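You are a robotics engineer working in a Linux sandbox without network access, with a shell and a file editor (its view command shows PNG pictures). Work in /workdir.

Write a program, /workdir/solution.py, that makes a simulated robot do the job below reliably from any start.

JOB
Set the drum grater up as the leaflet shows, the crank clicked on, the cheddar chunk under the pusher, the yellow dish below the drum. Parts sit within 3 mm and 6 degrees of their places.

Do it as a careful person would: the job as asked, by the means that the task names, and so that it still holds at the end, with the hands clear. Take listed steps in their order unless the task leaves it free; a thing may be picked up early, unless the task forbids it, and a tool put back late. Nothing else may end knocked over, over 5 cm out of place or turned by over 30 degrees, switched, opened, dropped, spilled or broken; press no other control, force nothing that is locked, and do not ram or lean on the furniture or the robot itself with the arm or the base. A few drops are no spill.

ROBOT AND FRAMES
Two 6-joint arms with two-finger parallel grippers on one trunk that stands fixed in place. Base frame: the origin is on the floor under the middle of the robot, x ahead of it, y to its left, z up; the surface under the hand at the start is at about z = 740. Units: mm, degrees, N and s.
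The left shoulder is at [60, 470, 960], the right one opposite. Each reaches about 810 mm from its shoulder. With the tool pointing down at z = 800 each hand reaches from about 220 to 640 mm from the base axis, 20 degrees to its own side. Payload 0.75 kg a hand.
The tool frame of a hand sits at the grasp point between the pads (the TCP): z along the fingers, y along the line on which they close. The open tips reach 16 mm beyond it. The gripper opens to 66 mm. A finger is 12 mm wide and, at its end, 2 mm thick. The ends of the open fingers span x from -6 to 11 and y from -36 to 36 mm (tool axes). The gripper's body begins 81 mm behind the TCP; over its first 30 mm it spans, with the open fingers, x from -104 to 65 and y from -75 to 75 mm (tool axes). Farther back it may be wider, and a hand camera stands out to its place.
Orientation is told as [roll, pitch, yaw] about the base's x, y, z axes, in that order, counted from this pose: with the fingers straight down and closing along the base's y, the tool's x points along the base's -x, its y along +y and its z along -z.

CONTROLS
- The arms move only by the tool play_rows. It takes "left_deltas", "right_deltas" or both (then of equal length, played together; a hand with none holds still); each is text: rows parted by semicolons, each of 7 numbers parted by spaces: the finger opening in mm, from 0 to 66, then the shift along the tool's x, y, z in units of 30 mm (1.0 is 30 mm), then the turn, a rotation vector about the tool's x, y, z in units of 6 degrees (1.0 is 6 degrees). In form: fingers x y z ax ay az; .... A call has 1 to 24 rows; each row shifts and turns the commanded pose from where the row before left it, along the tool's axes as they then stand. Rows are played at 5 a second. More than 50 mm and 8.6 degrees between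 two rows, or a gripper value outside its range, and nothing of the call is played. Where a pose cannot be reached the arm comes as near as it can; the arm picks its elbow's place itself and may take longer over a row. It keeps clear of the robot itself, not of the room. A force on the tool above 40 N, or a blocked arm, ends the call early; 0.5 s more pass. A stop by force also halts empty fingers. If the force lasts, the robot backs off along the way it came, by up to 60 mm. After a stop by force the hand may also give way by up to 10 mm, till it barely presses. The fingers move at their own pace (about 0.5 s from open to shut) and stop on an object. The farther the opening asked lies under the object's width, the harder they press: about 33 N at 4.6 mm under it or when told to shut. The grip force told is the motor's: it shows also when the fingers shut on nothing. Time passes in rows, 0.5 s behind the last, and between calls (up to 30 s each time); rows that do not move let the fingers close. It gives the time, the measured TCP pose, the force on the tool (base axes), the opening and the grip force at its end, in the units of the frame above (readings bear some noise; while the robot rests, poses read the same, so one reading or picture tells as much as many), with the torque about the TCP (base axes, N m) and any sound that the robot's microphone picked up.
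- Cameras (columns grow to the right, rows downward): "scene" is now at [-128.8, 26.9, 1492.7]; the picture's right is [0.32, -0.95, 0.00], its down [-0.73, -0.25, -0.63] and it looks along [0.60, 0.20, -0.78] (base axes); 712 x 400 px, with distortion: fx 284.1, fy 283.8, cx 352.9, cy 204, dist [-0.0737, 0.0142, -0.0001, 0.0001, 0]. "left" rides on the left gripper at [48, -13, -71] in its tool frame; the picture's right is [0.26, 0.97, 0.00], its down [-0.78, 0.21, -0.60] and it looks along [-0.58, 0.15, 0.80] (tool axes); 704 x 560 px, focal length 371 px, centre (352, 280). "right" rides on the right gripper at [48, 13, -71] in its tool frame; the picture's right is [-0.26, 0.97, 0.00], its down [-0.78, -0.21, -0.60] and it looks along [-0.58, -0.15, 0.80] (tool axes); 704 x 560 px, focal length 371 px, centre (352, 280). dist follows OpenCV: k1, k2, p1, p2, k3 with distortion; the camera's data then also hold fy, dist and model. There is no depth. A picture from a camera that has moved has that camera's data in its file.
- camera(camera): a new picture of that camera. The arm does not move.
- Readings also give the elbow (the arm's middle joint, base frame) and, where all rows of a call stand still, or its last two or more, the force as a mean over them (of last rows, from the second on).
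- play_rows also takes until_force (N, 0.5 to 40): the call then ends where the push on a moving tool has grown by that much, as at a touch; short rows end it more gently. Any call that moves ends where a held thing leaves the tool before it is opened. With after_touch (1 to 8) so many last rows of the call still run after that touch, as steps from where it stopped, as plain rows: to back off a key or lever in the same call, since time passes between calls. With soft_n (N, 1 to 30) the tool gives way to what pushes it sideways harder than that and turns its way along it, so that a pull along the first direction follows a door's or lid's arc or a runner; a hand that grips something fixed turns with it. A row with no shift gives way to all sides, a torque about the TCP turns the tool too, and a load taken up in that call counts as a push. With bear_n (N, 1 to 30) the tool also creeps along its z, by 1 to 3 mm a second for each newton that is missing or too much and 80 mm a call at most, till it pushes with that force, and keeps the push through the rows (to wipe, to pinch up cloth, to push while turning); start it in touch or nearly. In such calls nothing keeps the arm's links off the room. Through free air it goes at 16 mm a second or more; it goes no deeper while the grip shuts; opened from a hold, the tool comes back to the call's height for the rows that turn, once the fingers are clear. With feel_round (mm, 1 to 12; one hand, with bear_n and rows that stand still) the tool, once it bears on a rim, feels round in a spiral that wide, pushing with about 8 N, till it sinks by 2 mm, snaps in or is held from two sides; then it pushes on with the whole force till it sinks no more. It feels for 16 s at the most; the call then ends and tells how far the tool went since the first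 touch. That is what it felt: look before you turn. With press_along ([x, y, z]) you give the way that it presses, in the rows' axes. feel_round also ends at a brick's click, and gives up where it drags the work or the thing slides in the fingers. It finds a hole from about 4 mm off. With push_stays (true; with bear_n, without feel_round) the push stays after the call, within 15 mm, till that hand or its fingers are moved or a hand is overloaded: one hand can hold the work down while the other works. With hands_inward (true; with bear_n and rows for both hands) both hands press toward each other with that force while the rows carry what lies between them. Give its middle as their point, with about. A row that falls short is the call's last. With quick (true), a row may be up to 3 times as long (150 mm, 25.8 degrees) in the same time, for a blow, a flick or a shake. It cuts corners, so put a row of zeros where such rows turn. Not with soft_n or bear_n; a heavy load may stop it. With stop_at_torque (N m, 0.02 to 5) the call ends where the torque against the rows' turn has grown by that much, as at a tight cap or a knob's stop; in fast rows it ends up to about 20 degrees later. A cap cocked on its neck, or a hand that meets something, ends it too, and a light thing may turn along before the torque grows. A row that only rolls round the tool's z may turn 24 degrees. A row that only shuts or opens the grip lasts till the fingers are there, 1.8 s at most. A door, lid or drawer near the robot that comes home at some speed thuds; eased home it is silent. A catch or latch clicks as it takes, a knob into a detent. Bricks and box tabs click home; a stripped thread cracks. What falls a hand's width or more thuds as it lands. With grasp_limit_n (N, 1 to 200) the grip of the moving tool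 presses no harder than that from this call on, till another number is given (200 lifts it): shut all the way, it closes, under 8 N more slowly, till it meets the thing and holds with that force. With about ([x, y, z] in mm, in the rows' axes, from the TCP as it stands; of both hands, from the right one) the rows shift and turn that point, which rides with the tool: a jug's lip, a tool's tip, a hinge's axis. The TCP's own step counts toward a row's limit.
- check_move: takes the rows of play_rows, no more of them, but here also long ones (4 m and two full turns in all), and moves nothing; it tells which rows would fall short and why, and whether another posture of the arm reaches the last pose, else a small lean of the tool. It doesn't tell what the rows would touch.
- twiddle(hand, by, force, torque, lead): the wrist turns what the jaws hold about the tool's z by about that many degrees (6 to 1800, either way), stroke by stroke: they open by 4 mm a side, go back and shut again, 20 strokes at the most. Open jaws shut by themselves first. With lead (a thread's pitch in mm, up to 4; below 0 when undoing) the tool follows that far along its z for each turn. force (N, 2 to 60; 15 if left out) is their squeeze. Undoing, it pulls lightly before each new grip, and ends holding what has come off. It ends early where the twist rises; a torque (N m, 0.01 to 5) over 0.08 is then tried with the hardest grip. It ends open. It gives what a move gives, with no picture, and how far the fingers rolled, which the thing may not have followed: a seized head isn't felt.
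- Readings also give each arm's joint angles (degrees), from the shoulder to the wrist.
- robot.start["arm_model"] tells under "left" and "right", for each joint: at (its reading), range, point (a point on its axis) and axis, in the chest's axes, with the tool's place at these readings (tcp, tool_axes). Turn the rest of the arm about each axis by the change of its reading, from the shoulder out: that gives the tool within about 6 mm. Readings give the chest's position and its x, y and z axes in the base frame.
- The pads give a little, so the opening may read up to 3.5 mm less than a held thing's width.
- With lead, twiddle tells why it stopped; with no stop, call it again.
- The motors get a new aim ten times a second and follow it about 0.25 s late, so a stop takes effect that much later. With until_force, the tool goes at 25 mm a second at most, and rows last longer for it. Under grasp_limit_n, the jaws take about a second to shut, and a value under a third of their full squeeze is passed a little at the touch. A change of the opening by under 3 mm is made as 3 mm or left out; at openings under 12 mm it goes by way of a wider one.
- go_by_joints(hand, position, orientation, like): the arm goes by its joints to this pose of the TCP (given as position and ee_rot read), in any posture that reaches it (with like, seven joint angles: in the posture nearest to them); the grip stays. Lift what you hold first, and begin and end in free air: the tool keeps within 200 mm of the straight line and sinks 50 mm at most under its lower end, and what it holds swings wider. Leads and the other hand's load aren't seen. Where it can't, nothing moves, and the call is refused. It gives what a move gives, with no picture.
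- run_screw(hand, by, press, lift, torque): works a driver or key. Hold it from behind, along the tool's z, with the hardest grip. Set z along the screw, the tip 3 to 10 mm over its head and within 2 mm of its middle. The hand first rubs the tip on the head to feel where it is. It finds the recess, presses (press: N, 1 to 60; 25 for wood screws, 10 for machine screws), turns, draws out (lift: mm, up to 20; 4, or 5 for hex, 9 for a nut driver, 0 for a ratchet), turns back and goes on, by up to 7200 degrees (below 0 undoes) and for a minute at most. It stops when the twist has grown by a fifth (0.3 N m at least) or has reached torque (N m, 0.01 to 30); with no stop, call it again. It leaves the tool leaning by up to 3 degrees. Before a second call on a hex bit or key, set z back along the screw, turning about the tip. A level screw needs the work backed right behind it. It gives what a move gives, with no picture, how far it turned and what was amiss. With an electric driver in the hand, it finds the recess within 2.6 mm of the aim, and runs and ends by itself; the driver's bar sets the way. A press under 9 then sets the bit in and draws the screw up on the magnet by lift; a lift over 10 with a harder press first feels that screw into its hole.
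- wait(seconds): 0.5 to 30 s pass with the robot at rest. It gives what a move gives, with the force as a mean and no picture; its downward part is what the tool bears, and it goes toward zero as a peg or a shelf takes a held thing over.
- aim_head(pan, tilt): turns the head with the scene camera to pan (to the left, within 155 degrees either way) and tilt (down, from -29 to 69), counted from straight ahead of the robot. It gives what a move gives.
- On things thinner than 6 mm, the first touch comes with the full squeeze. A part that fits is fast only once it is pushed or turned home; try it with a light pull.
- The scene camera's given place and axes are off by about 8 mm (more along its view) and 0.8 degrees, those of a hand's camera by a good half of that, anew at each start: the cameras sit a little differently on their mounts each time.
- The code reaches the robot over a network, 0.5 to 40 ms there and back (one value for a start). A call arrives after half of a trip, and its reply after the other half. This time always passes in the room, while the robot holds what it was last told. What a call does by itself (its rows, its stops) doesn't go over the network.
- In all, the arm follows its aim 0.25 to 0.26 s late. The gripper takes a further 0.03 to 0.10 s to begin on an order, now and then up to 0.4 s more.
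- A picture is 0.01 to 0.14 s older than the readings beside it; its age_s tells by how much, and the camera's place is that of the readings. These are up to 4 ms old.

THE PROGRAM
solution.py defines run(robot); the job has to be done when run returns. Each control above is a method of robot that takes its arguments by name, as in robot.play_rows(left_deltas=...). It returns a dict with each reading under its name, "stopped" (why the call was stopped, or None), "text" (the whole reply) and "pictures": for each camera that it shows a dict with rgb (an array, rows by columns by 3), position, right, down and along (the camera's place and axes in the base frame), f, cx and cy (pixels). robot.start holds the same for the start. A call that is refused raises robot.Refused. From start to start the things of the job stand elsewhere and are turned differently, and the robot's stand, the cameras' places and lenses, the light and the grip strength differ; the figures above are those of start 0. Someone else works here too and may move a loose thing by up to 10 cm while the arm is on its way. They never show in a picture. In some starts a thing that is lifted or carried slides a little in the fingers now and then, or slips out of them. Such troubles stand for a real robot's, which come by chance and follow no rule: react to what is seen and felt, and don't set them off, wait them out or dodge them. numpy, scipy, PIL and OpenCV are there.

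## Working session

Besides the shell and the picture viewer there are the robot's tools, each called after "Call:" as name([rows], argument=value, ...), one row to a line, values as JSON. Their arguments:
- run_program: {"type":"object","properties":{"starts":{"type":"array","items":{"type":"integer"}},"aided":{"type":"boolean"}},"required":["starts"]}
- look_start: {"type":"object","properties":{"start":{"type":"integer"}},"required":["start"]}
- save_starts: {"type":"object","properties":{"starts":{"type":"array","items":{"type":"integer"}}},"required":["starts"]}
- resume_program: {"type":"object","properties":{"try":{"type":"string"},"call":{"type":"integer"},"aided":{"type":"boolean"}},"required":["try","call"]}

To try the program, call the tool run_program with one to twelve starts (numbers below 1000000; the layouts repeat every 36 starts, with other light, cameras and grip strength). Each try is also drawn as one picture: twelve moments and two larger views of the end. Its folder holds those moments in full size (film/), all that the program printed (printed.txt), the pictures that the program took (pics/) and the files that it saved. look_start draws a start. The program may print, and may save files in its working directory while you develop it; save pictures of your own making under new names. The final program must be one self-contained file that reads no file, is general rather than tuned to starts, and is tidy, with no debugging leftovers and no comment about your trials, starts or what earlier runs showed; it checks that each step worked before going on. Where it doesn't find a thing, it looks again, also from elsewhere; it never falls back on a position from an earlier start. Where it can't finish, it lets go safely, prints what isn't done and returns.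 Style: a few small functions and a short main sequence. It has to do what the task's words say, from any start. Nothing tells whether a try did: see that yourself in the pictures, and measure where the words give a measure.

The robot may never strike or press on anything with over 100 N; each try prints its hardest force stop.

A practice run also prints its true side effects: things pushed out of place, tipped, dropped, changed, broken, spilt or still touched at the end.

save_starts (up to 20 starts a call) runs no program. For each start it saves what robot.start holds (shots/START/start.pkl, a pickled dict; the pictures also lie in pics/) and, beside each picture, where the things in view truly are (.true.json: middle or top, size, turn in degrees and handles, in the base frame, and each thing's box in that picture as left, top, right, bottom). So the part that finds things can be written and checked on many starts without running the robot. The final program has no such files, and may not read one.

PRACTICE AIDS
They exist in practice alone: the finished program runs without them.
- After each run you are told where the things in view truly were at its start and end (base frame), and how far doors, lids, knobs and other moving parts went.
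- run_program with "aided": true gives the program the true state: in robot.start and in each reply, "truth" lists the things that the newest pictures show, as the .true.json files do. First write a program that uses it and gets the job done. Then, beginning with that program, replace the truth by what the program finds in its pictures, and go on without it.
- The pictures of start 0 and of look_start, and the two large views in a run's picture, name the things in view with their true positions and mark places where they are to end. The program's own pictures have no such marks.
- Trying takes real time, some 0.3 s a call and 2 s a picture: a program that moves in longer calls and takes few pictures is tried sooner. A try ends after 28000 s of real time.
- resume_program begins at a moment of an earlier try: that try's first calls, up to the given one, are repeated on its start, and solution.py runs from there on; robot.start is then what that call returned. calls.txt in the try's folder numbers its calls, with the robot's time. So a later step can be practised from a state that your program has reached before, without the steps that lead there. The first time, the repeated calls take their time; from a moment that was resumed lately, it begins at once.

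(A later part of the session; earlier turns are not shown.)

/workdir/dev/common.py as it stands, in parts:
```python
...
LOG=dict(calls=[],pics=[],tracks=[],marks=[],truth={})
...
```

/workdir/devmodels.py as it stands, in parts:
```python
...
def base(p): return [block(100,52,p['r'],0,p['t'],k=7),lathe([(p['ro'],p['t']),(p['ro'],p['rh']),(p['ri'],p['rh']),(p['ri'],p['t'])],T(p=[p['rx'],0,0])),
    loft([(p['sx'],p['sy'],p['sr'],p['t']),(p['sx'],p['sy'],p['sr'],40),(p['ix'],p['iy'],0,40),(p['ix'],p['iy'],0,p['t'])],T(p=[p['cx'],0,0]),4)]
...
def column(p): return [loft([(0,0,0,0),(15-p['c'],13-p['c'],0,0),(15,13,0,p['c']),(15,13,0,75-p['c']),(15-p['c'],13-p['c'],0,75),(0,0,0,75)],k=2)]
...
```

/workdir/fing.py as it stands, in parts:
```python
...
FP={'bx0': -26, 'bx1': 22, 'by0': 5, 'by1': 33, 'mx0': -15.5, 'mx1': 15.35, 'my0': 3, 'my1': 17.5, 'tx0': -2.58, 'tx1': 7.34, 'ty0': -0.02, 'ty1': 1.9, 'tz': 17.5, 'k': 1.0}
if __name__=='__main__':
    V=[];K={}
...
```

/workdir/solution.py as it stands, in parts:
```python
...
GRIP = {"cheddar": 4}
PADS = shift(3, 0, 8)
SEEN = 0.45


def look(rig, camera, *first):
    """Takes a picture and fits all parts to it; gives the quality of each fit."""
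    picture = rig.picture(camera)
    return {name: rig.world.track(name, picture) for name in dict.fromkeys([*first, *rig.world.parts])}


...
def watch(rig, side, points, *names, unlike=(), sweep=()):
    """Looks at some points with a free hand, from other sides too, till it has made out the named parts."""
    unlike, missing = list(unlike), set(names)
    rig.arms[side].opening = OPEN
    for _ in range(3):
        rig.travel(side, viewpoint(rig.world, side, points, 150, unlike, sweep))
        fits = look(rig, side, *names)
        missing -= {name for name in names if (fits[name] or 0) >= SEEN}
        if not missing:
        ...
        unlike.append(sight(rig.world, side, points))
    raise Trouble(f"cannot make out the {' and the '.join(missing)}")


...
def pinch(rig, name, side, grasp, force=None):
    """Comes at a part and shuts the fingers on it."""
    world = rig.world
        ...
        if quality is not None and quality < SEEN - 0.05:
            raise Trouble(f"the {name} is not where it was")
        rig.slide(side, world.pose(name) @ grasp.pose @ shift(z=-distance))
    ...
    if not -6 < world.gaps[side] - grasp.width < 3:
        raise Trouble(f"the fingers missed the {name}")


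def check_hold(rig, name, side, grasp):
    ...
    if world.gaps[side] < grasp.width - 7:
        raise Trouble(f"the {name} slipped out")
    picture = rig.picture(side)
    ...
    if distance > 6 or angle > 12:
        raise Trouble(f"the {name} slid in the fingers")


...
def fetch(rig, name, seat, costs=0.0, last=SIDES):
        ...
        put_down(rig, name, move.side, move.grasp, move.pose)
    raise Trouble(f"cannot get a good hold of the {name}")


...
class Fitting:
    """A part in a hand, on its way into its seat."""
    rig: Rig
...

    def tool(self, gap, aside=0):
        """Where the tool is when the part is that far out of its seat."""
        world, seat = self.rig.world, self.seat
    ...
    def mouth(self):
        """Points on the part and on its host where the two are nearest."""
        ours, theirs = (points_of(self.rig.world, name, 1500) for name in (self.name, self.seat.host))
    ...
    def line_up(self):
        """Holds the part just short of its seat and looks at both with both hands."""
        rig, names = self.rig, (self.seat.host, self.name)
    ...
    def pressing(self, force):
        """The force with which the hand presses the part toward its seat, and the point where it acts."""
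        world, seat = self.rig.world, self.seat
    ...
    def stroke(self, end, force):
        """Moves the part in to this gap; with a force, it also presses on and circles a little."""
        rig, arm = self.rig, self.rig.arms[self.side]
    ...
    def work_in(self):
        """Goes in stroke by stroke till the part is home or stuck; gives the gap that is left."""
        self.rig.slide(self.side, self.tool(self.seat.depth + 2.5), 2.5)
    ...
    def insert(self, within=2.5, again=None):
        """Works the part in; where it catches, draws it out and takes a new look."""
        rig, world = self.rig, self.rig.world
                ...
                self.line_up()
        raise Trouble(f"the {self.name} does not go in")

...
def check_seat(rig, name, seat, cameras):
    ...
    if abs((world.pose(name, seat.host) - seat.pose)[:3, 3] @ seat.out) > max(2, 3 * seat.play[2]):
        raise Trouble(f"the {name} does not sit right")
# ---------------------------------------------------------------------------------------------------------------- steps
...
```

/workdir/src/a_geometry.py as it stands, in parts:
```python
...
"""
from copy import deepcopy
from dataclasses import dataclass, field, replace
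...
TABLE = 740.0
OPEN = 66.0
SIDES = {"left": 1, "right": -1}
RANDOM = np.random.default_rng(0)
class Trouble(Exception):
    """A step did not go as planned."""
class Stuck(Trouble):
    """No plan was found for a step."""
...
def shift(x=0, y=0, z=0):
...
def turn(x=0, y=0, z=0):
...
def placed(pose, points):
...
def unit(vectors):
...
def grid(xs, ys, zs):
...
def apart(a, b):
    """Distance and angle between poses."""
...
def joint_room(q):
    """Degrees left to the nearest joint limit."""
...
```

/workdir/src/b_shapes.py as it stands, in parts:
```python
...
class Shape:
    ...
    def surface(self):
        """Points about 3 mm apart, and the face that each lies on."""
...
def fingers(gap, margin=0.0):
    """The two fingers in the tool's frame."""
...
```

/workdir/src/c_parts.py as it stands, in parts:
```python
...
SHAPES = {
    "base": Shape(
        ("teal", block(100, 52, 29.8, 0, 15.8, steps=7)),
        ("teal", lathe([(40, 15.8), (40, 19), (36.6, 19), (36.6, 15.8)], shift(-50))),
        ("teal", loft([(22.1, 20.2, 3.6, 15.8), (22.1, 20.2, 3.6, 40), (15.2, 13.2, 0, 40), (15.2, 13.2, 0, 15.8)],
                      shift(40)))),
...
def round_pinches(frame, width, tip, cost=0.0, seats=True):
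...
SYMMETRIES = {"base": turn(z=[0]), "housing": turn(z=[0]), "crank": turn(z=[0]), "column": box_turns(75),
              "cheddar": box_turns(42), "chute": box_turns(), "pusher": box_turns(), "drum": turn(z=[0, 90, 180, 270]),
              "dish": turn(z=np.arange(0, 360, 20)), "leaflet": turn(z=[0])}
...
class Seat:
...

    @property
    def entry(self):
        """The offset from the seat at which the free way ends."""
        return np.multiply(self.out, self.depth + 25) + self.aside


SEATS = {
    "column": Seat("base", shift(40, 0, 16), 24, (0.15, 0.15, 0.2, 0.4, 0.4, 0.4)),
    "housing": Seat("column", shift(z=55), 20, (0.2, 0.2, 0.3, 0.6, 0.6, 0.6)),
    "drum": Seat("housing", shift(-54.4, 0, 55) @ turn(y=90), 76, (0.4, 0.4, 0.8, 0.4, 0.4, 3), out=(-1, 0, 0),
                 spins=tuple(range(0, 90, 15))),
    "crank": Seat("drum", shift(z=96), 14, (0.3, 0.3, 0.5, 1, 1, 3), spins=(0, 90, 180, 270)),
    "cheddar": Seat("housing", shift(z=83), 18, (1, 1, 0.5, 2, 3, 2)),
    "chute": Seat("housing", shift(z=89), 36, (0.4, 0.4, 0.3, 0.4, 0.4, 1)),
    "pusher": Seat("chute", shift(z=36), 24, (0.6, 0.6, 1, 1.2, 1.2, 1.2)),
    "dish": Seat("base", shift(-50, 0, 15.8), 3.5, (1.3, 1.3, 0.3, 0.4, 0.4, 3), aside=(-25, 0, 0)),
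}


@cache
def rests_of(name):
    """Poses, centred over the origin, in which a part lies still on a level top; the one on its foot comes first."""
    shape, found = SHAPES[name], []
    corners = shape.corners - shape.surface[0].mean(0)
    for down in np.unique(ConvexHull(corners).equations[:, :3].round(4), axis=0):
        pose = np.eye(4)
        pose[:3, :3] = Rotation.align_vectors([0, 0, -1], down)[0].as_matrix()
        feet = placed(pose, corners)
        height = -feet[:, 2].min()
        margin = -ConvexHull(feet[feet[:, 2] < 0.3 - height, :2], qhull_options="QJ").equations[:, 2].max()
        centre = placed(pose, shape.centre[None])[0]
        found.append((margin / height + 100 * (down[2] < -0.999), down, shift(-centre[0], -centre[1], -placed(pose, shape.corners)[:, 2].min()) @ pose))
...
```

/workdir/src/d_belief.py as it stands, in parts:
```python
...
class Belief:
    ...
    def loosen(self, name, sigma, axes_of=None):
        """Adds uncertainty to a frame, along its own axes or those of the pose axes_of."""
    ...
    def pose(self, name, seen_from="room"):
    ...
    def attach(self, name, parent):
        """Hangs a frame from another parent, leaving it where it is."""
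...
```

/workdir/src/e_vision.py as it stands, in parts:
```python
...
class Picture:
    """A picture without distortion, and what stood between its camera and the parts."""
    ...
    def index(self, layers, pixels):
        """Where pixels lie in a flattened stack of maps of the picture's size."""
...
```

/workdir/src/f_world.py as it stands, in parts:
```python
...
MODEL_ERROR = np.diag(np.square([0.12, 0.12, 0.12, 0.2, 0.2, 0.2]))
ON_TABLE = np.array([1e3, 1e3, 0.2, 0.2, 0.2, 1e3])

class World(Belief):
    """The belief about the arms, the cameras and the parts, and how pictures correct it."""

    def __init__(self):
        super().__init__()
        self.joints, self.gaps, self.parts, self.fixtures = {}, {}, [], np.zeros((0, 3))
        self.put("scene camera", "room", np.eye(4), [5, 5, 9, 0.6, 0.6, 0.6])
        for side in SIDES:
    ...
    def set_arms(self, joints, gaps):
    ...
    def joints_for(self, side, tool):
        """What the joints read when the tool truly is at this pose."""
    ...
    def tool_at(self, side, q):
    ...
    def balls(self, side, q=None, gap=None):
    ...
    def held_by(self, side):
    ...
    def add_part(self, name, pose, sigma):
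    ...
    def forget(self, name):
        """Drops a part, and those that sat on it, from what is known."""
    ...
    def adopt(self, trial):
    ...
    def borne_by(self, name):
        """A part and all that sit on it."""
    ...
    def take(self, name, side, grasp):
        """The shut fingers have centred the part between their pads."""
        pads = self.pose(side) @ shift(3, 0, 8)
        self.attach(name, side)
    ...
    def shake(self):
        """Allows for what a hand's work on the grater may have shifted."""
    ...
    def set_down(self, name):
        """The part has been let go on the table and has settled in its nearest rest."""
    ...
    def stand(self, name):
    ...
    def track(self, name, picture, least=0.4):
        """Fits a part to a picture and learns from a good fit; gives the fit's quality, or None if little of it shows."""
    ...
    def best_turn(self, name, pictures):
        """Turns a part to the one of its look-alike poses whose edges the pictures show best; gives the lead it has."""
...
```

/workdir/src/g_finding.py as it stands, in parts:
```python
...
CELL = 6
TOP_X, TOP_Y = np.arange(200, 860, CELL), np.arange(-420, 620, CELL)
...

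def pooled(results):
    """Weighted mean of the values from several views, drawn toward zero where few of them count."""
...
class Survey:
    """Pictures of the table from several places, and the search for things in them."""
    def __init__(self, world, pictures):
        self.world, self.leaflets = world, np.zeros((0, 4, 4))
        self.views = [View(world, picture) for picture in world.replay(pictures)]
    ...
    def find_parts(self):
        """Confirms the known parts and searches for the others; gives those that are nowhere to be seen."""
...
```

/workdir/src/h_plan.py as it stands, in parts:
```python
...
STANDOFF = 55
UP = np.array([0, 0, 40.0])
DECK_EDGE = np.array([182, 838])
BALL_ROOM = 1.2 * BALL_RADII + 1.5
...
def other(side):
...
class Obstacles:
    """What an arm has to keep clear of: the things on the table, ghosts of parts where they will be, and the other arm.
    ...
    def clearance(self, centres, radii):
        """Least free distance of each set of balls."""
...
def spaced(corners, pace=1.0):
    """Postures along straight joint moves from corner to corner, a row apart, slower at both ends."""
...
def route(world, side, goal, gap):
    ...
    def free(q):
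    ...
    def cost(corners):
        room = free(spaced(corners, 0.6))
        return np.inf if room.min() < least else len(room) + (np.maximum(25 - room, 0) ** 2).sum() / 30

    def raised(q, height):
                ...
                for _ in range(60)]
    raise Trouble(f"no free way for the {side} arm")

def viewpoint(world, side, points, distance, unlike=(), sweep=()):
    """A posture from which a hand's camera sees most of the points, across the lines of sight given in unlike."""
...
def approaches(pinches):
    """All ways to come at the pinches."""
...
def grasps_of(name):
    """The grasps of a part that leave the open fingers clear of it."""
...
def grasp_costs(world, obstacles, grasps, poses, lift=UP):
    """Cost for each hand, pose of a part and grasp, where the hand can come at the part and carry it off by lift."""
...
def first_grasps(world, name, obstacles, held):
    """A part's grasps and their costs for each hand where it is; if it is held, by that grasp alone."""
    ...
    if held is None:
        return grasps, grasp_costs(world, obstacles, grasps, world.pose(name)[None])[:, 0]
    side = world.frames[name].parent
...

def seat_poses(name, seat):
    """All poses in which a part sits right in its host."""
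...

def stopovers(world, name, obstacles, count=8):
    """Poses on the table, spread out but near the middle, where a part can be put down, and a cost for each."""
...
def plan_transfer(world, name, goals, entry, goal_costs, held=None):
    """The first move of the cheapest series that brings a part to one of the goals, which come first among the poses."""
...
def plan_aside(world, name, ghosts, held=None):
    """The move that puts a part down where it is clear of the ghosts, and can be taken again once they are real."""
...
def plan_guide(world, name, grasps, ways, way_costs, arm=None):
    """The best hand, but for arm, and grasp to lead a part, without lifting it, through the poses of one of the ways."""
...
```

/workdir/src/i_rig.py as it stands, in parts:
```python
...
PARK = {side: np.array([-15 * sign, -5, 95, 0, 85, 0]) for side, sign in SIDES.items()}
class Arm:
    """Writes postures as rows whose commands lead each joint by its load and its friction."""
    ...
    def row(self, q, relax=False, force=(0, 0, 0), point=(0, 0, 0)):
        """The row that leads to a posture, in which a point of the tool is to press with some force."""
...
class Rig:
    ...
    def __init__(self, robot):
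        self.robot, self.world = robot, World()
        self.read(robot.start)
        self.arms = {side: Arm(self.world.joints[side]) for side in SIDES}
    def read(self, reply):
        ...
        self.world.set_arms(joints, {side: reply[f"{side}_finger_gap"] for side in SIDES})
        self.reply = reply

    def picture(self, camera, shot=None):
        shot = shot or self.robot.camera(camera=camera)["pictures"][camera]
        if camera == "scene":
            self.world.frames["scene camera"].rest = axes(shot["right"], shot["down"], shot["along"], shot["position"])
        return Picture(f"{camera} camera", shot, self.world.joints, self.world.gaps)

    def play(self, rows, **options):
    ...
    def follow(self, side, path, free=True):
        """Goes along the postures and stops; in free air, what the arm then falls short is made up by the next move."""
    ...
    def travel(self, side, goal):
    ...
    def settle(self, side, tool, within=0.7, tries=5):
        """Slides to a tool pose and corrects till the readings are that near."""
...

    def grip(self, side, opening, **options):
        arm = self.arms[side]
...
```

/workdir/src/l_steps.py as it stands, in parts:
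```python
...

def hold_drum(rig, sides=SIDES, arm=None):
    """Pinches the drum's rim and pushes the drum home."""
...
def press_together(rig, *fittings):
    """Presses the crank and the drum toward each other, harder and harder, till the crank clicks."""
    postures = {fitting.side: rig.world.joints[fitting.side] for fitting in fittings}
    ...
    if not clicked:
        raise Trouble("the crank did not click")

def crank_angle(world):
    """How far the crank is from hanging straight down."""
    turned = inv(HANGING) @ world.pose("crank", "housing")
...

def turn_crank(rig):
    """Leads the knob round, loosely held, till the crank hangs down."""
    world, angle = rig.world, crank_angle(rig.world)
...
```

```bash
cd /workdir && cat > src/j_survey.py <<'E'
# --------------------------------------------------------------------------------------------------------------- survey

OVERVIEWS = {"left": [[-46, -22, 129, 13, 65, 29], [-42, 25, 75, 2, 36, 124], [7, -4, 111, -34, 47, -148]],
             "right": [[32, 0, 94, 0, 88, -54], [53, 34, 56, -15, 51, -140], [2, 0, 120, 69, 48, 95]]}


def park(rig, *sides):
    for side in sorted(sides, key=lambda side: -rig.world.pose(side)[1, 3] * SIDES[side]):
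        if np.abs(rig.world.joints[side] - PARK[side]).max() > 5:
            rig.travel(side, PARK[side])


def clear_posture(world, side, q, scatter):
    """A posture well clear of everything, as near to q as may be after scattering it by so many degrees."""
    spreads = np.linspace(scatter, scatter + 10, 200)[:, None] * [1, 0.7, 0.7, 2, 1.3, 4]
    options = q + spreads * RANDOM.standard_normal(spreads.shape)
    room = Obstacles(world, (), other(side)).clearance(world.balls(side, options, OPEN), BALL_ROOM)
    return options[np.argmax(np.minimum(room, 20) * (joint_room(options) > 8))]


def overview(rig, scatter):
    """Pictures of the whole table from the head and from above with both hands."""
    park(rig, *SIDES)
    rig.read(rig.robot.aim_head(pan=4 + RANDOM.uniform(-scatter, scatter), tilt=50))
    pictures = [rig.picture("scene")]
    for side, postures in OVERVIEWS.items():
        rig.arms[side].opening = OPEN
        for q in postures:
            rig.travel(side, clear_posture(rig.world, side, q, scatter))
            pictures.append(rig.picture(side))
        park(rig, side)
    return pictures


def survey(rig):
    """Finds all parts, looking again from other places for those that it misses."""
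    for scatter in (0, 6, 9):
        missing = Survey(rig.world, overview(rig, scatter)).find_parts()
        if not missing:
            return
    raise Trouble(f"cannot find the {' and the '.join(missing)}")


E
cat > src/k_skills.py <<'E'
# --------------------------------------------------------------------------------------------------------------- skills

GRIP = {"cheddar": 4}
SEEN = 0.45


def look(rig, camera, *first):
    """Takes a picture and fits all parts to it; gives the quality of each fit."""
    picture = rig.picture(camera)
    return {name: rig.world.track(name, picture) for name in dict.fromkeys([*first, *rig.world.parts])}


def watch(rig, side, points, *names, unlike=(), sweep=()):
    """Looks at some points with a free hand, from other sides too, till it has made out the named parts."""
    unlike, missing = list(unlike), set(names)
    rig.arms[side].opening = OPEN
    for _ in range(3):
        rig.travel(side, viewpoint(rig.world, side, points, 150, unlike, sweep))
        fits = look(rig, side, *names)
        missing -= {name for name in names if (fits[name] or 0) >= SEEN}
        if not missing:
            return
        unlike.append(rig.world.sight(side, points))
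    raise Trouble(f"cannot make out the {' and the '.join(missing)}")


def read_turn(rig, name, points, unlike):
    """Looks closely at the points that tell a part's look-alike poses apart, till one of these leads clearly."""
    world, pictures, unlike = rig.world, [], list(unlike)
    side = "left" if points[:, 1].mean() + 3 * (points[:, 1].mean() - world.points(name, 100)[:, 1].mean()) > 0 else "right"
    park(rig, other(side))
    for _ in range(3):
        watch(rig, side, points, name, unlike=unlike)
        pictures.append(rig.newest)
        if world.best_turn(name, pictures) > 15:
            return
        unlike.append(world.sight(side, points))


def pinch(rig, name, side, grasp, force=None):
    """Comes at a part and shuts the fingers on it."""
    world = rig.world
    rig.arms[side].opening = grasp.opening
    rig.travel(side, world.joints_for(side, world.pose(name) @ grasp.pose @ shift(z=-STANDOFF)))
    if name in world.loose:
        world.set_down(name)
    for distance in (22, 8):
        quality = look(rig, side, name)[name]
        if quality is not None and quality < SEEN - 0.05:
            raise Trouble(f"the {name} is not where it was")
        rig.grasps[side] = grasp
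        rig.slide(side, world.pose(name) @ grasp.pose @ shift(z=-distance))
    rig.settle(side, world.pose(name) @ grasp.pose, 1.5, 3)
    rig.grip(side, 0, grasp_limit_n=force or GRIP.get(name, 200))
    if not -6 < world.gaps[side] - grasp.width < 3:
        raise Trouble(f"the fingers missed the {name}")


def withdraw(rig, side):
    rig.grip(side, rig.grasps.pop(side).opening)
    rig.slide(side, rig.world.pose(side) @ shift(z=-STANDOFF))


def check_hold(rig, side):
    """Finds out how a part now sits in the fingers; gives whether that is still much as before."""
    world, name = rig.world, rig.world.held_by(side)
    before, picture = world.pose(side, name) @ PADS, rig.picture(side)
    if world.gaps[side] > rig.grasps[side].width - 7:
        for slide in (1, 4, 8):
            trial = deepcopy(world)
            trial.loosen(name, [slide, 0.2, slide, 0.5, 2.5 * slide, 0.5], world.pose(side) @ PADS)
            quality = trial.track(name, picture)
            if quality is None or quality > 0.56 - 0.015 * slide:
                world.adopt(trial)
                return max(apart(world.pose(side, name) @ PADS, before)) < 5
        if world.gaps[side] > 5:
            raise Trouble(f"cannot see how the {name} sits in the fingers")
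    world.forget(name)
    raise Trouble(f"the {name} slipped out")


def pick(rig, name, side, grasp):
    world, lift = rig.world, rig.world.way_out(name)
    park(rig, other(side))
    pinch(rig, name, side, grasp)
    world.take(name, side, grasp)
    rig.slide(side, shift(*lift) @ world.pose(side))
    check_hold(rig, side)


def carry(rig, side, pose):
    """Brings the held part to a pose; gives whether it has stayed put in the fingers."""
    rig.travel(side, rig.world.joints_for(side, rig.world.tool_for(side, pose)))
    return check_hold(rig, side)


def put_down(rig, side, pose):
    world, name = rig.world, rig.world.held_by(side)
    if not carry(rig, side, shift(*UP) @ pose):
        raise Trouble(f"the {name} slid in the fingers")
    rig.slide(side, world.tool_for(side, shift(z=7) @ pose))
    rig.slide(side, world.tool_for(side, shift(z=-1) @ pose), 3, free=False)
    world.set_down(name)
    withdraw(rig, side)
    look(rig, side, name)


def set_aside(rig, name, ghosts):
    """Puts a part, held or not, where it is out of the way and easy to take."""
    held = rig.held(name)
    move = plan_aside(rig.world, name, ghosts, held)
    if not held:
        pick(rig, name, move.side, move.grasp)
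    put_down(rig, move.side, move.pose)


def fetch(rig, name, sides=SIDES):
    """Brings a part before its seat with one of these hands, taking it anew on the table as often as needed."""
    world, seat = rig.world, SEATS[name]
    poses = seat_poses(name, seat)
    for _ in range(8):
        host, held = world.pose(seat.host), rig.held(name)
        off = apart((host @ poses)[:, None], stack_on(world.pose("base"))[name] @ SYMMETRIES[name])[1].min(1)
        costs = np.minimum(off / 5, 2) + np.array([[0 if side in sides else np.inf] for side in SIDES])
        move = plan_transfer(world, name, host @ poses, host[:3, :3] @ seat.entry, costs, held)
        if not held:
            pick(rig, name, move.side, move.grasp)
        if move.index >= len(poses):
            put_down(rig, move.side, move.pose)
        elif carry(rig, move.side, world.pose(seat.host) @ shift(*seat.entry) @ poses[move.index]):
            return Fitting(rig, name, move.side, replace(seat, pose=poses[move.index]))
    raise Trouble(f"cannot get a good hold of the {name}")


@dataclass
class Fitting:
    """A part in a hand, on its way into its seat."""
    rig: Rig
    name: str
    side: str
    seat: Seat

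    def tool(self, gap, aside=0):
        """Where the tool is when the part is that far out of its seat."""
        world, seat = self.rig.world, self.seat
        offsets = np.multiply.outer(gap, seat.out) + aside
        return world.tool_for(self.side, world.pose(seat.host) @ shift(*offsets.T) @ seat.pose)

    def gap(self):
        return (self.rig.world.pose(self.name, self.seat.host) - self.seat.pose)[:3, 3] @ self.seat.out

    def mouth(self):
        """Points on the part and on its host where the two are nearest."""
        ours, theirs = (self.rig.world.points(name, 1500) for name in (self.name, self.seat.host))
        distances = cdist(ours, theirs)
        return np.r_[ours[np.argsort(distances.min(1))[:60]], theirs[np.argsort(distances.min(0))[:60]]]

    def line_up(self):
        """Holds the part just short of its seat and looks at both with both hands."""
        rig, names = self.rig, (self.seat.host, self.name)
        rig.slide(self.side, self.tool(self.seat.depth + 9))
        points, home = self.mouth(), self.tool(0)
        watch(rig, other(self.side), points, *names, unlike=[rig.world.sight(self.side, points)],
              sweep=[home, home @ shift(z=-STANDOFF)])
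        look(rig, self.side, *names)

    def pressing(self, force):
        """The force with which the hand presses the part toward its seat, and the point where it acts."""
        world, seat = self.rig.world, self.seat
        host = world.pose(seat.host)
        tip = world.pose(self.name, self.side) @ shift(z=110 * (self.name == "drum"))
        return {"force": -force * host[:3, :3] @ seat.out, "point": tip[:3, 3]}

    def stroke(self, end, force):
        """Moves the part in to this gap; with a force, it also presses on and circles a little."""
        rig, arm = self.rig, self.rig.arms[self.side]
        ramp = np.r_[np.zeros(4), np.linspace(0.3, 1, 5), np.ones(6)] if force else np.zeros(4)
        gaps = np.interp(np.arange(len(ramp)), [-1, 3], [self.gap(), end])
        phase = RANDOM.uniform(0, 7) + 1.2 * np.arange(len(ramp))
        circle = np.c_[np.cos(phase), np.sin(phase), 0 * phase] @ self.seat.pose[:3, :3].T * 1.6 * ramp[:, None]
        path = rig.world.joints_for(self.side, self.tool(np.r_[gaps, end, end], np.r_[circle, np.zeros((2, 3))]))
        rows = [arm.row(q, **self.pressing(force * share)) for q, share in zip(path, np.r_[ramp, ramp[-2:]])]
        rig.play({self.side: rows + [arm.row(path[-1], True, **self.pressing(force / 2))]})

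    def work_in(self):
        """Goes in stroke by stroke till the part is home or stuck; gives the gap that is left."""
        self.rig.slide(self.side, self.tool(self.seat.depth + 2.5), 2.5)
        force = 0
        while (before := self.gap()) > 1:
            self.stroke(max(before - 5, -1), force)
            gained = before - self.gap()
            if force and gained < 1:
                break
            force = 5 if gained < 3 else 0
        check_hold(self.rig, self.side)
        return self.gap()

    def draw_out(self):
        self.rig.slide(self.side, self.tool(self.seat.depth + 9), 3, free=False)
        self.rig.world.shake()

    def insert(self, within=2.5):
        """Works the part in; where it catches, draws it out and takes a new look."""
        rig, helper = self.rig, other(self.side)
        for attempt in range(6):
            if self.work_in() < within:
                return
            self.draw_out()
            if attempt % 2 and helper not in rig.grasps:
                self.line_up()
            else:
                for camera in (helper, self.side):
                    look(rig, camera, self.seat.host, self.name)
        raise Trouble(f"the {self.name} does not go in")

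    def let_go(self):
        self.rig.world.shake()
        self.rig.world.seat(self.name, self.seat if len(self.seat.spins) > 1 else SEATS[self.name])
        withdraw(self.rig, self.side)


def check_seat(rig, name, side):
    """Sees, with the other hand and with the one that has let it go, that a part sits in its seat."""
    world, host = rig.world, SEATS[name].host
    world.loosen(name, [0, 0, 4, 0, 0, 0])
    fits = [look(rig, camera, host, name)[name] or 0 for camera in (other(side), side)]
    if max(fits) < SEEN + 0.1:
        watch(rig, side, world.points(name, 100), host, name)
    if not world.sits(name):
        raise Trouble(f"the {name} does not sit right")


E
cat > src/l_site.py <<'E'
# ----------------------------------------------------------------------------------------------------------------- site

FOOTPRINT = SHAPES["base"].corners[SHAPES["base"].corners[:, 2] == 0]


def shaft_side(base):
    """The hand on whose side the drum's shaft will stand out."""
    return "left" if base[1, 0] > 0 else "right"


def ghosts_before(name, base):
    """The parts that the grater consists of when it is this part's turn."""
    stack = list(stack_on(base).items())
    return stack[:[part for part, _ in stack].index(name)]


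def site_cost(world, base):
    """How hard the hardest of the steps that are left would be with the base at this pose."""
    stack, worst, shaft = stack_on(base), 0, list(SIDES).index(shaft_side(base))
    for name in world.undone:
        grasps, entry = grasps_of(name), stack[SEATS[name].host][:3, :3] @ SEATS[name].entry
        obstacles = Obstacles(world, world.parts, ghosts=ghosts_before(name, base))
        costs = grasp_costs(world, obstacles, grasps[grasps.seats], stack[name][None], entry).min((1, 2))
        worst = max(worst, {"crank": costs[shaft], "drum": costs[1 - shaft]}.get(name, costs.min()))
    return worst


def choose_way(world):
    """Poses that lead the base by a short way to a site where both hands can work well; just its own if that will do."""
    now = world.pose("base")
    if site_cost(world, now) < 2.5:
        return now[None]
    yaw, shares = np.degrees(np.arctan2(now[1, 0], now[0, 0])), np.linspace(0, 1, 9)
    fixtures, ways = cKDTree(world.fixtures), []
    parts = {name: cKDTree(world.points(name, 200)[:, :2]) for name in world.loose}
    for x, y, heading in grid([400, 425, 450, 475], [-40, -10, 20, 50], [-105, -90, -75, 75, 90, 105]):
        step = (shift(x, y) @ turn(z=heading) @ shift(-40) - now)[:2, 3]
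        swing = (heading - yaw + 180) % 360 - 180
        for power in (1, 2.5):
            way = shift(*np.outer(step, 1 - (1 - shares) ** power)) @ now @ turn(z=swing * shares ** power)
            feet = placed(way, FOOTPRINT)
            room = np.minimum(fixtures.query(feet)[0], world.margins[top_cells(feet)]).min(1)
            if room.min() >= min(20, room[0] - 1):
                met = sum(tree.query(feet[..., :2])[0].min() < 25 for tree in parts.values())
                ways.append((norm(step) / 100 + abs(swing) / 60 + met + abs(abs(heading) - 90) / 40, way))
    tried = []
    for _, way in sorted(ways, key=lambda entry: entry[0])[:24]:
        tried.append((site_cost(world, way[-1]), way))
        if tried[-1][0] < 1.8:
            break
    return min(tried, key=lambda entry: entry[0], default=(0, now[None]))[1]


def in_the_way(world, name, way):
    """Whether a part lies where the base passes or the grater grows, or will be hard to reach behind that."""
    ghosts = ghosts_before(name, way[-1])
    swept = np.concatenate([placed(pose, SHAPES[part].surface[0][:1500]) for part, pose in ghosts[1:] + [("base", at) for at in way]])
    if len(way) > 1 and cKDTree(swept).query(world.points(name, 300))[0].min() < 20:
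        return True
    now, later = (first_grasps(world, name, obstacles, None)[1].min()
                  for obstacles in (Obstacles(world, [name]), Obstacles(world, world.parts, ghosts=ghosts)))
    return later > now + 1.5


def drag(rig, way):
    """Pinches the base by its socket and leads it over the table, as far along the way as one hold allows."""
    world, grasps = rig.world, grasps_of("base")
    grasps = grasps[np.isfinite(grasp_costs(world, Obstacles(world, ["base"]), grasps, way[:1])).any((0, 1))]
    stops = np.arange(1, len(way))
    move = plan_guide(world, "base", grasps, way[np.minimum(np.arange(len(way)), stops[:, None])], -1.5 * stops)
    park(rig, other(move.side))
    pinch(rig, "base", move.side, move.grasp)
    world.take("base", move.side, move.grasp)
    tools = world.tool_for(move.side, way[:stops[move.index] + 1])
    rig.follow(move.side, spaced(world.joints_for(move.side, tools), 0.25))
    release_base(rig, move.side)
    watch(rig, move.side, world.points("base", 100), "base")


def release_base(rig, side):
    rig.follow(side, [rig.world.joints[side]])
    rig.world.attach("base", "room")
    rig.world.loosen("base", [4, 4, 4, 4, 4, 8])
    rig.world.stand("base")
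    withdraw(rig, side)


def make_room(rig, ghosts, names):
    """Sets aside the first of these parts that a hand can take; gives its name."""
    for name in names:
        with suppress(Stuck):
            set_aside(rig, name, ghosts)
            return name
    raise Stuck("cannot make room")


def neighbours(world, places, but=()):
    """The loose parts near some places, the nearest first."""
    distances = {name: cdist(world.points(name, 50), places).min() for name in world.loose if name not in but}
    return [name for name in sorted(distances, key=distances.get) if distances[name] < 170]


def prepare(rig):
    """Brings the base to a good site, and the parts that would be in the way or out of reach to better places."""
    world, way, moved = rig.world, choose_way(rig.world), []
    for _ in range(20):
        ghosts = [*stack_on(way[-1]).items(), *(("base", pose) for pose in way)]
        blockers = [name for name in world.loose if name not in moved and in_the_way(world, name, way)]
        if not blockers and len(way) == 1:
            return
        try:
            if blockers:
                moved.append(make_room(rig, ghosts, blockers))
            else:
                drag(rig, way)
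                way, moved = choose_way(world), []
        except Stuck:
            places = [world.points(name, 50).mean(0) for name in blockers or ["base"]]
            moved.append(make_room(rig, ghosts, neighbours(world, places, moved + blockers)))
    raise Trouble("cannot bring the base to a good site")


E
cat > src/m_steps.py <<'E'
# ---------------------------------------------------------------------------------------------------------------- steps

KNOB = shift(68.2, 0, 37)
HANGING = SEATS["drum"].pose @ SEATS["crank"].pose


def fit(rig, name):
    fitting = fetch(rig, name)
    fitting.line_up()
    fitting.insert()
    fitting.let_go()
    check_seat(rig, name, fitting.side)


def fit_housing(rig, name):
    """Makes sure which end of the housing is the open one, and sets it on the column."""
    housing = rig.world.pose(name)
    ends = placed(housing, grid([-41, 41], np.arange(-18, 19, 6), np.arange(37, 74, 6)))
    read_turn(rig, name, ends, housing[:3, 1:3].T)
    fit(rig, name)


def hold_drum(rig, busy):
    """Pinches the drum's rim with the hand that is not busy, and pushes the drum home."""
    world, grasps = rig.world, grasps_of("drum")
    move = plan_guide(world, "drum", grasps[grasps.seats], world.pose("drum")[None, None], np.zeros(1), busy)
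    seat = world.nearest_seat("drum")
    pinch(rig, "drum", move.side, move.grasp)
    world.take("drum", move.side, move.grasp)
    fitting = Fitting(rig, "drum", move.side, seat)
    fitting.stroke(-1, 4)
    return fitting


def press_together(rig, *fittings):
    """Presses the crank and the drum toward each other, harder and harder, till the crank clicks."""
    postures = rig.world.joints

    def ramp(forces):
        rig.play({fitting.side: [rig.arms[fitting.side].row(postures[fitting.side], True, **fitting.pressing(force))
                                 for force in forces] for fitting in fittings})

    for force in range(8, 33, 6):
        ramp([force - 4, force - 2, force, force, force])
        if rig.clicked:
            break
    ramp(np.linspace(force, 0, 5))
    if not rig.clicked:
        raise Trouble("the crank did not click")


def click_crank(rig, name):
    """Sets the crank on the drum's shaft and presses it home against the other hand."""
    world = rig.world
    drum = world.pose("drum")
    read_turn(rig, "drum", placed(drum, grid([-5, 0, 5], [-5, 0, 5], [111])), drum[:3, :2].T)
    crank = fetch(rig, name, [shaft_side(world.pose("base"))])
    crank.line_up()
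    drum = hold_drum(rig, crank.side)
    look(rig, crank.side, "housing", "drum", name)
    rig.clicked = False
    crank.insert(within=6)
    press_together(rig, crank, drum)
    crank.let_go()
    drum.let_go()
    check_seat(rig, name, crank.side)


def crank_angle(world):
    """How far the crank is from hanging straight down."""
    turned = inv(HANGING) @ world.pose("crank", "housing")
    return np.degrees(np.arctan2(turned[1, 0], turned[0, 0]))


def turn_crank(rig):
    """Leads the knob round, loosely held, till the crank hangs down."""
    world, angle = rig.world, crank_angle(rig.world)

    def knob_at(angles):
        return world.pose("housing") @ HANGING @ turn(z=angles) @ KNOB @ turn(z=-angles)

    grasps = approaches(round_pinches(np.eye(4), 22, 7))
    ways = np.linspace([angle, angle - 360 * np.sign(angle)], 0, 7).T
    move = plan_guide(world, "crank", grasps[grasps.pose[:, 2, 2] < -0.4], knob_at(ways), abs(ways[:, 0]) / 30)
    side, start = move.side, ways[move.index, 0]
    park(rig, other(side))
    pinch(rig, "crank", side, replace(move.grasp, pose=world.pose("room", "crank") @ knob_at(angle) @ move.grasp.pose), 5)
    rig.follow(side, world.joints_for(side, knob_at(np.linspace(start, 0, int(abs(start) / 4) + 3)) @ move.grasp.pose), False)
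    world.frames["drum"].rest = world.frames["drum"].rest @ turn(z=-angle)
    world.shake()
    withdraw(rig, side)
    watch(rig, side, world.points("crank", 100), "housing", "crank")


STEPS = {"housing": fit_housing, "crank": click_crank}


def empty_hand(rig, side):
    """Lets go of what a hand holds: in its seat if it is home, else on the table."""
    world, name = rig.world, rig.world.held_by(side)
    if name is None:
        return withdraw(rig, side)
    if name == "base":
        return release_base(rig, side)
    with suppress(Trouble):
        check_hold(rig, side)
    if world.held_by(side) is None:
        return withdraw(rig, side)
    fitting = Fitting(rig, name, side, world.nearest_seat(name))
    if apart(fitting.tool(fitting.gap()), world.pose(side))[0] < 10:
        if fitting.gap() < 2.5 and (name != "crank" or rig.clicked):
            return fitting.let_go()
        if fitting.gap() < fitting.seat.depth + 9:
            fitting.draw_out()
    set_aside(rig, name, stack_on(world.pose("base")).items())


def empty_hands(rig):
    for side in sorted(rig.grasps, key=lambda side: rig.world.held_by(side) != "drum"):
        empty_hand(rig, side)
        park(rig, side)


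def assemble(rig):
    """Takes the leaflet's steps that are left, in their order."""
    world = rig.world
    for _ in range(24):
        if world.sits("crank") and abs(crank_angle(world)) > 3:
            turn_crank(rig)
        elif not world.undone:
            return
        else:
            name = world.undone[0]
            try:
                STEPS.get(name, fit)(rig, name)
            except Stuck:
                empty_hands(rig)
                stack = stack_on(world.pose("base"))
                places = [world.points(name, 50).mean(0), stack[name][:3, 3]]
                make_room(rig, stack.items(), neighbours(world, places, [name]) + [name] * (name in world.loose))
    raise Trouble("the steps do not come to an end")


E
python3 - <<'E'
s=open('src/f_world.py').read()
s=s.replace('''    @property
    def undone(self):
        return [name for name in SEATS if name not in self.borne_by("base")]
''','''    @property
    def undone(self):
        return [name for name in SEATS if not self.sits(name)]

    def nearest_seat(self, name):
        """A part's seat, in the one of its like turns that the part is nearest to; the drum may have any turn."""
        seat, now = SEATS[name], self.pose(name, SEATS[name].host)
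        poses = seat.pose @ turn(z=np.arange(0, 360, 0.5)) if name == "drum" else seat_poses(name, seat)
        return replace(seat, pose=poses[apart(now, poses)[1].argmin()])

    def sits(self, name):
        seat = SEATS[name]
        if name not in self.parts or self.frames[name].parent != seat.host:
            return False
        return abs((self.pose(name, seat.host) - seat.pose)[:3, 3] @ seat.out) < 2.5

    def way_out(self, name):
        """The shift that frees a part from the table or from its seat."""
        seat = SEATS[name]
        return UP if name in self.loose else self.pose(seat.host)[:3, :3] @ seat.out * (seat.depth + 15)

    def points(self, name, count):
        return placed(self.pose(name), SHAPES[name].surface[0][:count])

    def sight(self, side, points):
        return unit(points.mean(0) - self.pose(f"{side} camera")[:3, 3])

    def tool_for(self, side, pose):
        """Where a tool is when the part that it holds is at this pose."""
        return pose @ self.pose(side, self.held_by(side))
''').replace("pads = self.pose(side) @ shift(3, 0, 8)","pads = self.pose(side) @ PADS").replace('''ON_TABLE =''','''PADS = shift(3, 0, 8)
UP = np.array([0, 0, 40.0])
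ON_TABLE =''').replace('''self.joints, self.gaps, self.parts, self.fixtures = {}, {}, [], np.zeros((0, 3))
''','''self.joints, self.gaps, self.parts, self.margins = {}, {}, [], None
        self.fixtures = np.r_[grid(np.arange(220, 680, 15), np.arange(-500, 700, 15), TABLE + 125),
                              grid(680, np.arange(-500, 700, 15), TABLE + np.arange(0, 280, 15))]
''').replace('''    """The belief about the arms, the cameras and the parts, and how pictures correct it."""''','''    """The belief about the arms, the cameras and the parts, and how pictures correct it.

    Fixtures are points on all other things; till these have been seen, a lid over the table stands in for them.
    """''')
open('src/f_world.py','w').write(s)
s=open('src/h_plan.py').read()
s=s.replace("UP = np.array([0, 0, 40.0])\n","")
a=s.index("def seat_poses"); b=s.index("def stopovers"); sp=s[a:b]; s=s[:a]+s[b:]
s=s.replace("world.pose(name)[None])[:, 0]","world.pose(name)[None], world.way_out(name))[:, 0]")
s=s.replace('''        room = free(spaced(corners, 0.6))
        return np.inf if room.min() < least else len(room) + (np.maximum(25 - room, 0) ** 2).sum() / 30
''','''        path = spaced(corners, 0.6)
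        room, low = free(path), np.clip(TABLE + 150 - world.tool_at(side, path)[:, 2, 3], 0, 40) * (load is None)
        return np.inf if room.min() < least else len(room) + (np.maximum(25 - room, 0) ** 2 + low).sum() / 30
''').replace('raise Trouble(f"no free way','raise Stuck(f"no free way')
open('src/h_plan.py','w').write(s)
s=open('src/c_parts.py').read()
s=s.replace("@cache\ndef rests_of",sp+'''def stack_on(base):
    """The poses of all parts of the finished grater."""
    poses = {"base": base}
    for name, seat in SEATS.items():
        poses[name] = poses[seat.host] @ seat.pose
    return poses


@cache
def rests_of''')
open('src/c_parts.py','w').write(s)
s=open('src/g_finding.py').read()
s=s.replace("def pooled(",'''def top_cells(points):
    """Which of the places on the table's top lie under the points."""
    x, y = (np.clip(np.rint((points[..., k] - marks[0]) / CELL), 0, len(marks) - 1) for k, marks in enumerate((TOP_X, TOP_Y)))
    return (x * len(TOP_Y) + y).astype(int)


def pooled(''')
open('src/g_finding.py','w').write(s)
s=open('src/a_geometry.py').read()
s=s.replace("from copy import","from contextlib import suppress\nfrom copy import")
open('src/a_geometry.py','w').write(s)
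s=open('src/i_rig.py').read()
s=s.replace('''        self.robot, self.world = robot, World()
''','''        self.robot, self.world, self.grasps, self.clicked = robot, World(), {}, False
''').replace('''        self.reply = reply
''','''        self.reply = reply
        self.clicked |= "click" in reply["text"]

    def held(self, name):
        """The grasp by which a part is held, or None."""
        return self.grasps.get(self.world.frames[name].parent)
''').replace('''        return Picture(f"{camera} camera", shot, self.world.joints, self.world.gaps)
''','''        self.newest = Picture(f"{camera} camera", shot, self.world.joints, self.world.gaps)
        return self.newest
''').replace("def grip(self, side, opening, **options):","def grip(self, side, opening, **options):")
open('src/i_rig.py','w').write(s)
E
rm src/l_steps.py
cat > dry.py <<'E'
# offline dry run: python3 dry.py layouts...
from lib import *
import traceback
W=pickle.load(open('/workdir/W.pkl','rb'))
def mkworld(s):
    d=W[s]; w=World(); w.set_arms(dict(PARK),{h:66 for h in SIDES})
    for n,p in d['parts'].items(): w.add_part(n,p,[.3]*6)
    w.fixtures,w.margins=d['fixtures'],d['margins']
    if not len(d['leaflets']): w.fixtures=np.r_[w.fixtures,placed(shift({24:660,33:755}[s],20,740)@turn(z=-90),SHAPES['leaflet'].surface[0][::2])]
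    return w
class Fake(Rig):
    def __init__(s,w): s.world=w; s.grasps={}; s.clicked=False; s.arms={h:Arm(w.joints[h]) for h in SIDES}; s.newest=None; s.calls=0; s.rows=0
    def play(s,rows,**o):
        s.calls+=1; s.rows+=len(next(iter(rows.values())))
        s.world.set_arms({h:s.arms[h].goal for h in rows},{h:(s.arms[h].opening or s.grasps[h].width) for h in rows}); s.clicked|=len(rows)==2
    def picture(s,c,shot=None): s.calls+=1
World.track=lambda *a,**k: .9
World.best_turn=lambda *a: 99
G=sys.modules['lib'].__dict__; LOG=[]
def wrap(n,f):
    g=G[n]
    def h(*a,**k):
        try: r=g(*a,**k)
        except Trouble as e: LOG.append(f'!{n}({e})' if n in('fetch','drag','turn_crank','hold_drum') else ''); raise
        LOG.append(f(r,*a,**k)); return r
    G[n]=h
def sock(M): return f"{(M@shift(40))[0,3]:.0f},{(M@shift(40))[1,3]:.0f},{np.degrees(np.arctan2(M[1,0],M[0,0])):.0f}"
wrap('pick',lambda r,rig,n,h,g: n[:3]+h[0].upper()); wrap('set_aside',lambda *a:'>'); wrap('drag',lambda r,rig,w:f"DRAG({sock(rig.world.pose('base'))})"); wrap('turn_crank',lambda *a:'TURN'); wrap('fetch',lambda *a:''); wrap('hold_drum',lambda *a:'')
if __name__=='__main__':
  for s in map(int,sys.argv[1:]):
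    LOG.clear(); rig=Fake(mkworld(s)); t=time.time(); s0=sock(rig.world.pose('base'))
    try: prepare(rig); LOG.append('|'); assemble(rig); res='ok'
    except Trouble as e: res=f'FAIL {e} @'+'/'.join(f.name for f in traceback.extract_tb(e.__traceback__)[1:] if f.name!='h')
    print(s,s0,res,' '.join(filter(None,LOG)).replace(' >','>'),f'calls {rig.calls} {time.time()-t:.0f}s',flush=True)
E
export OMP_NUM_THREADS=1; timeout 500 python3 dry.py 15
```

```text
15 489,0,-89 FAIL cannot make room @assemble/make_room | colL houL houL druL druL !fetch(no way to take the crank and bring it there) pusR> !fetch(no way to take the crank and bring it there) cheL> !fetch(no way to take the crank and bring it there) calls 167 14s
```

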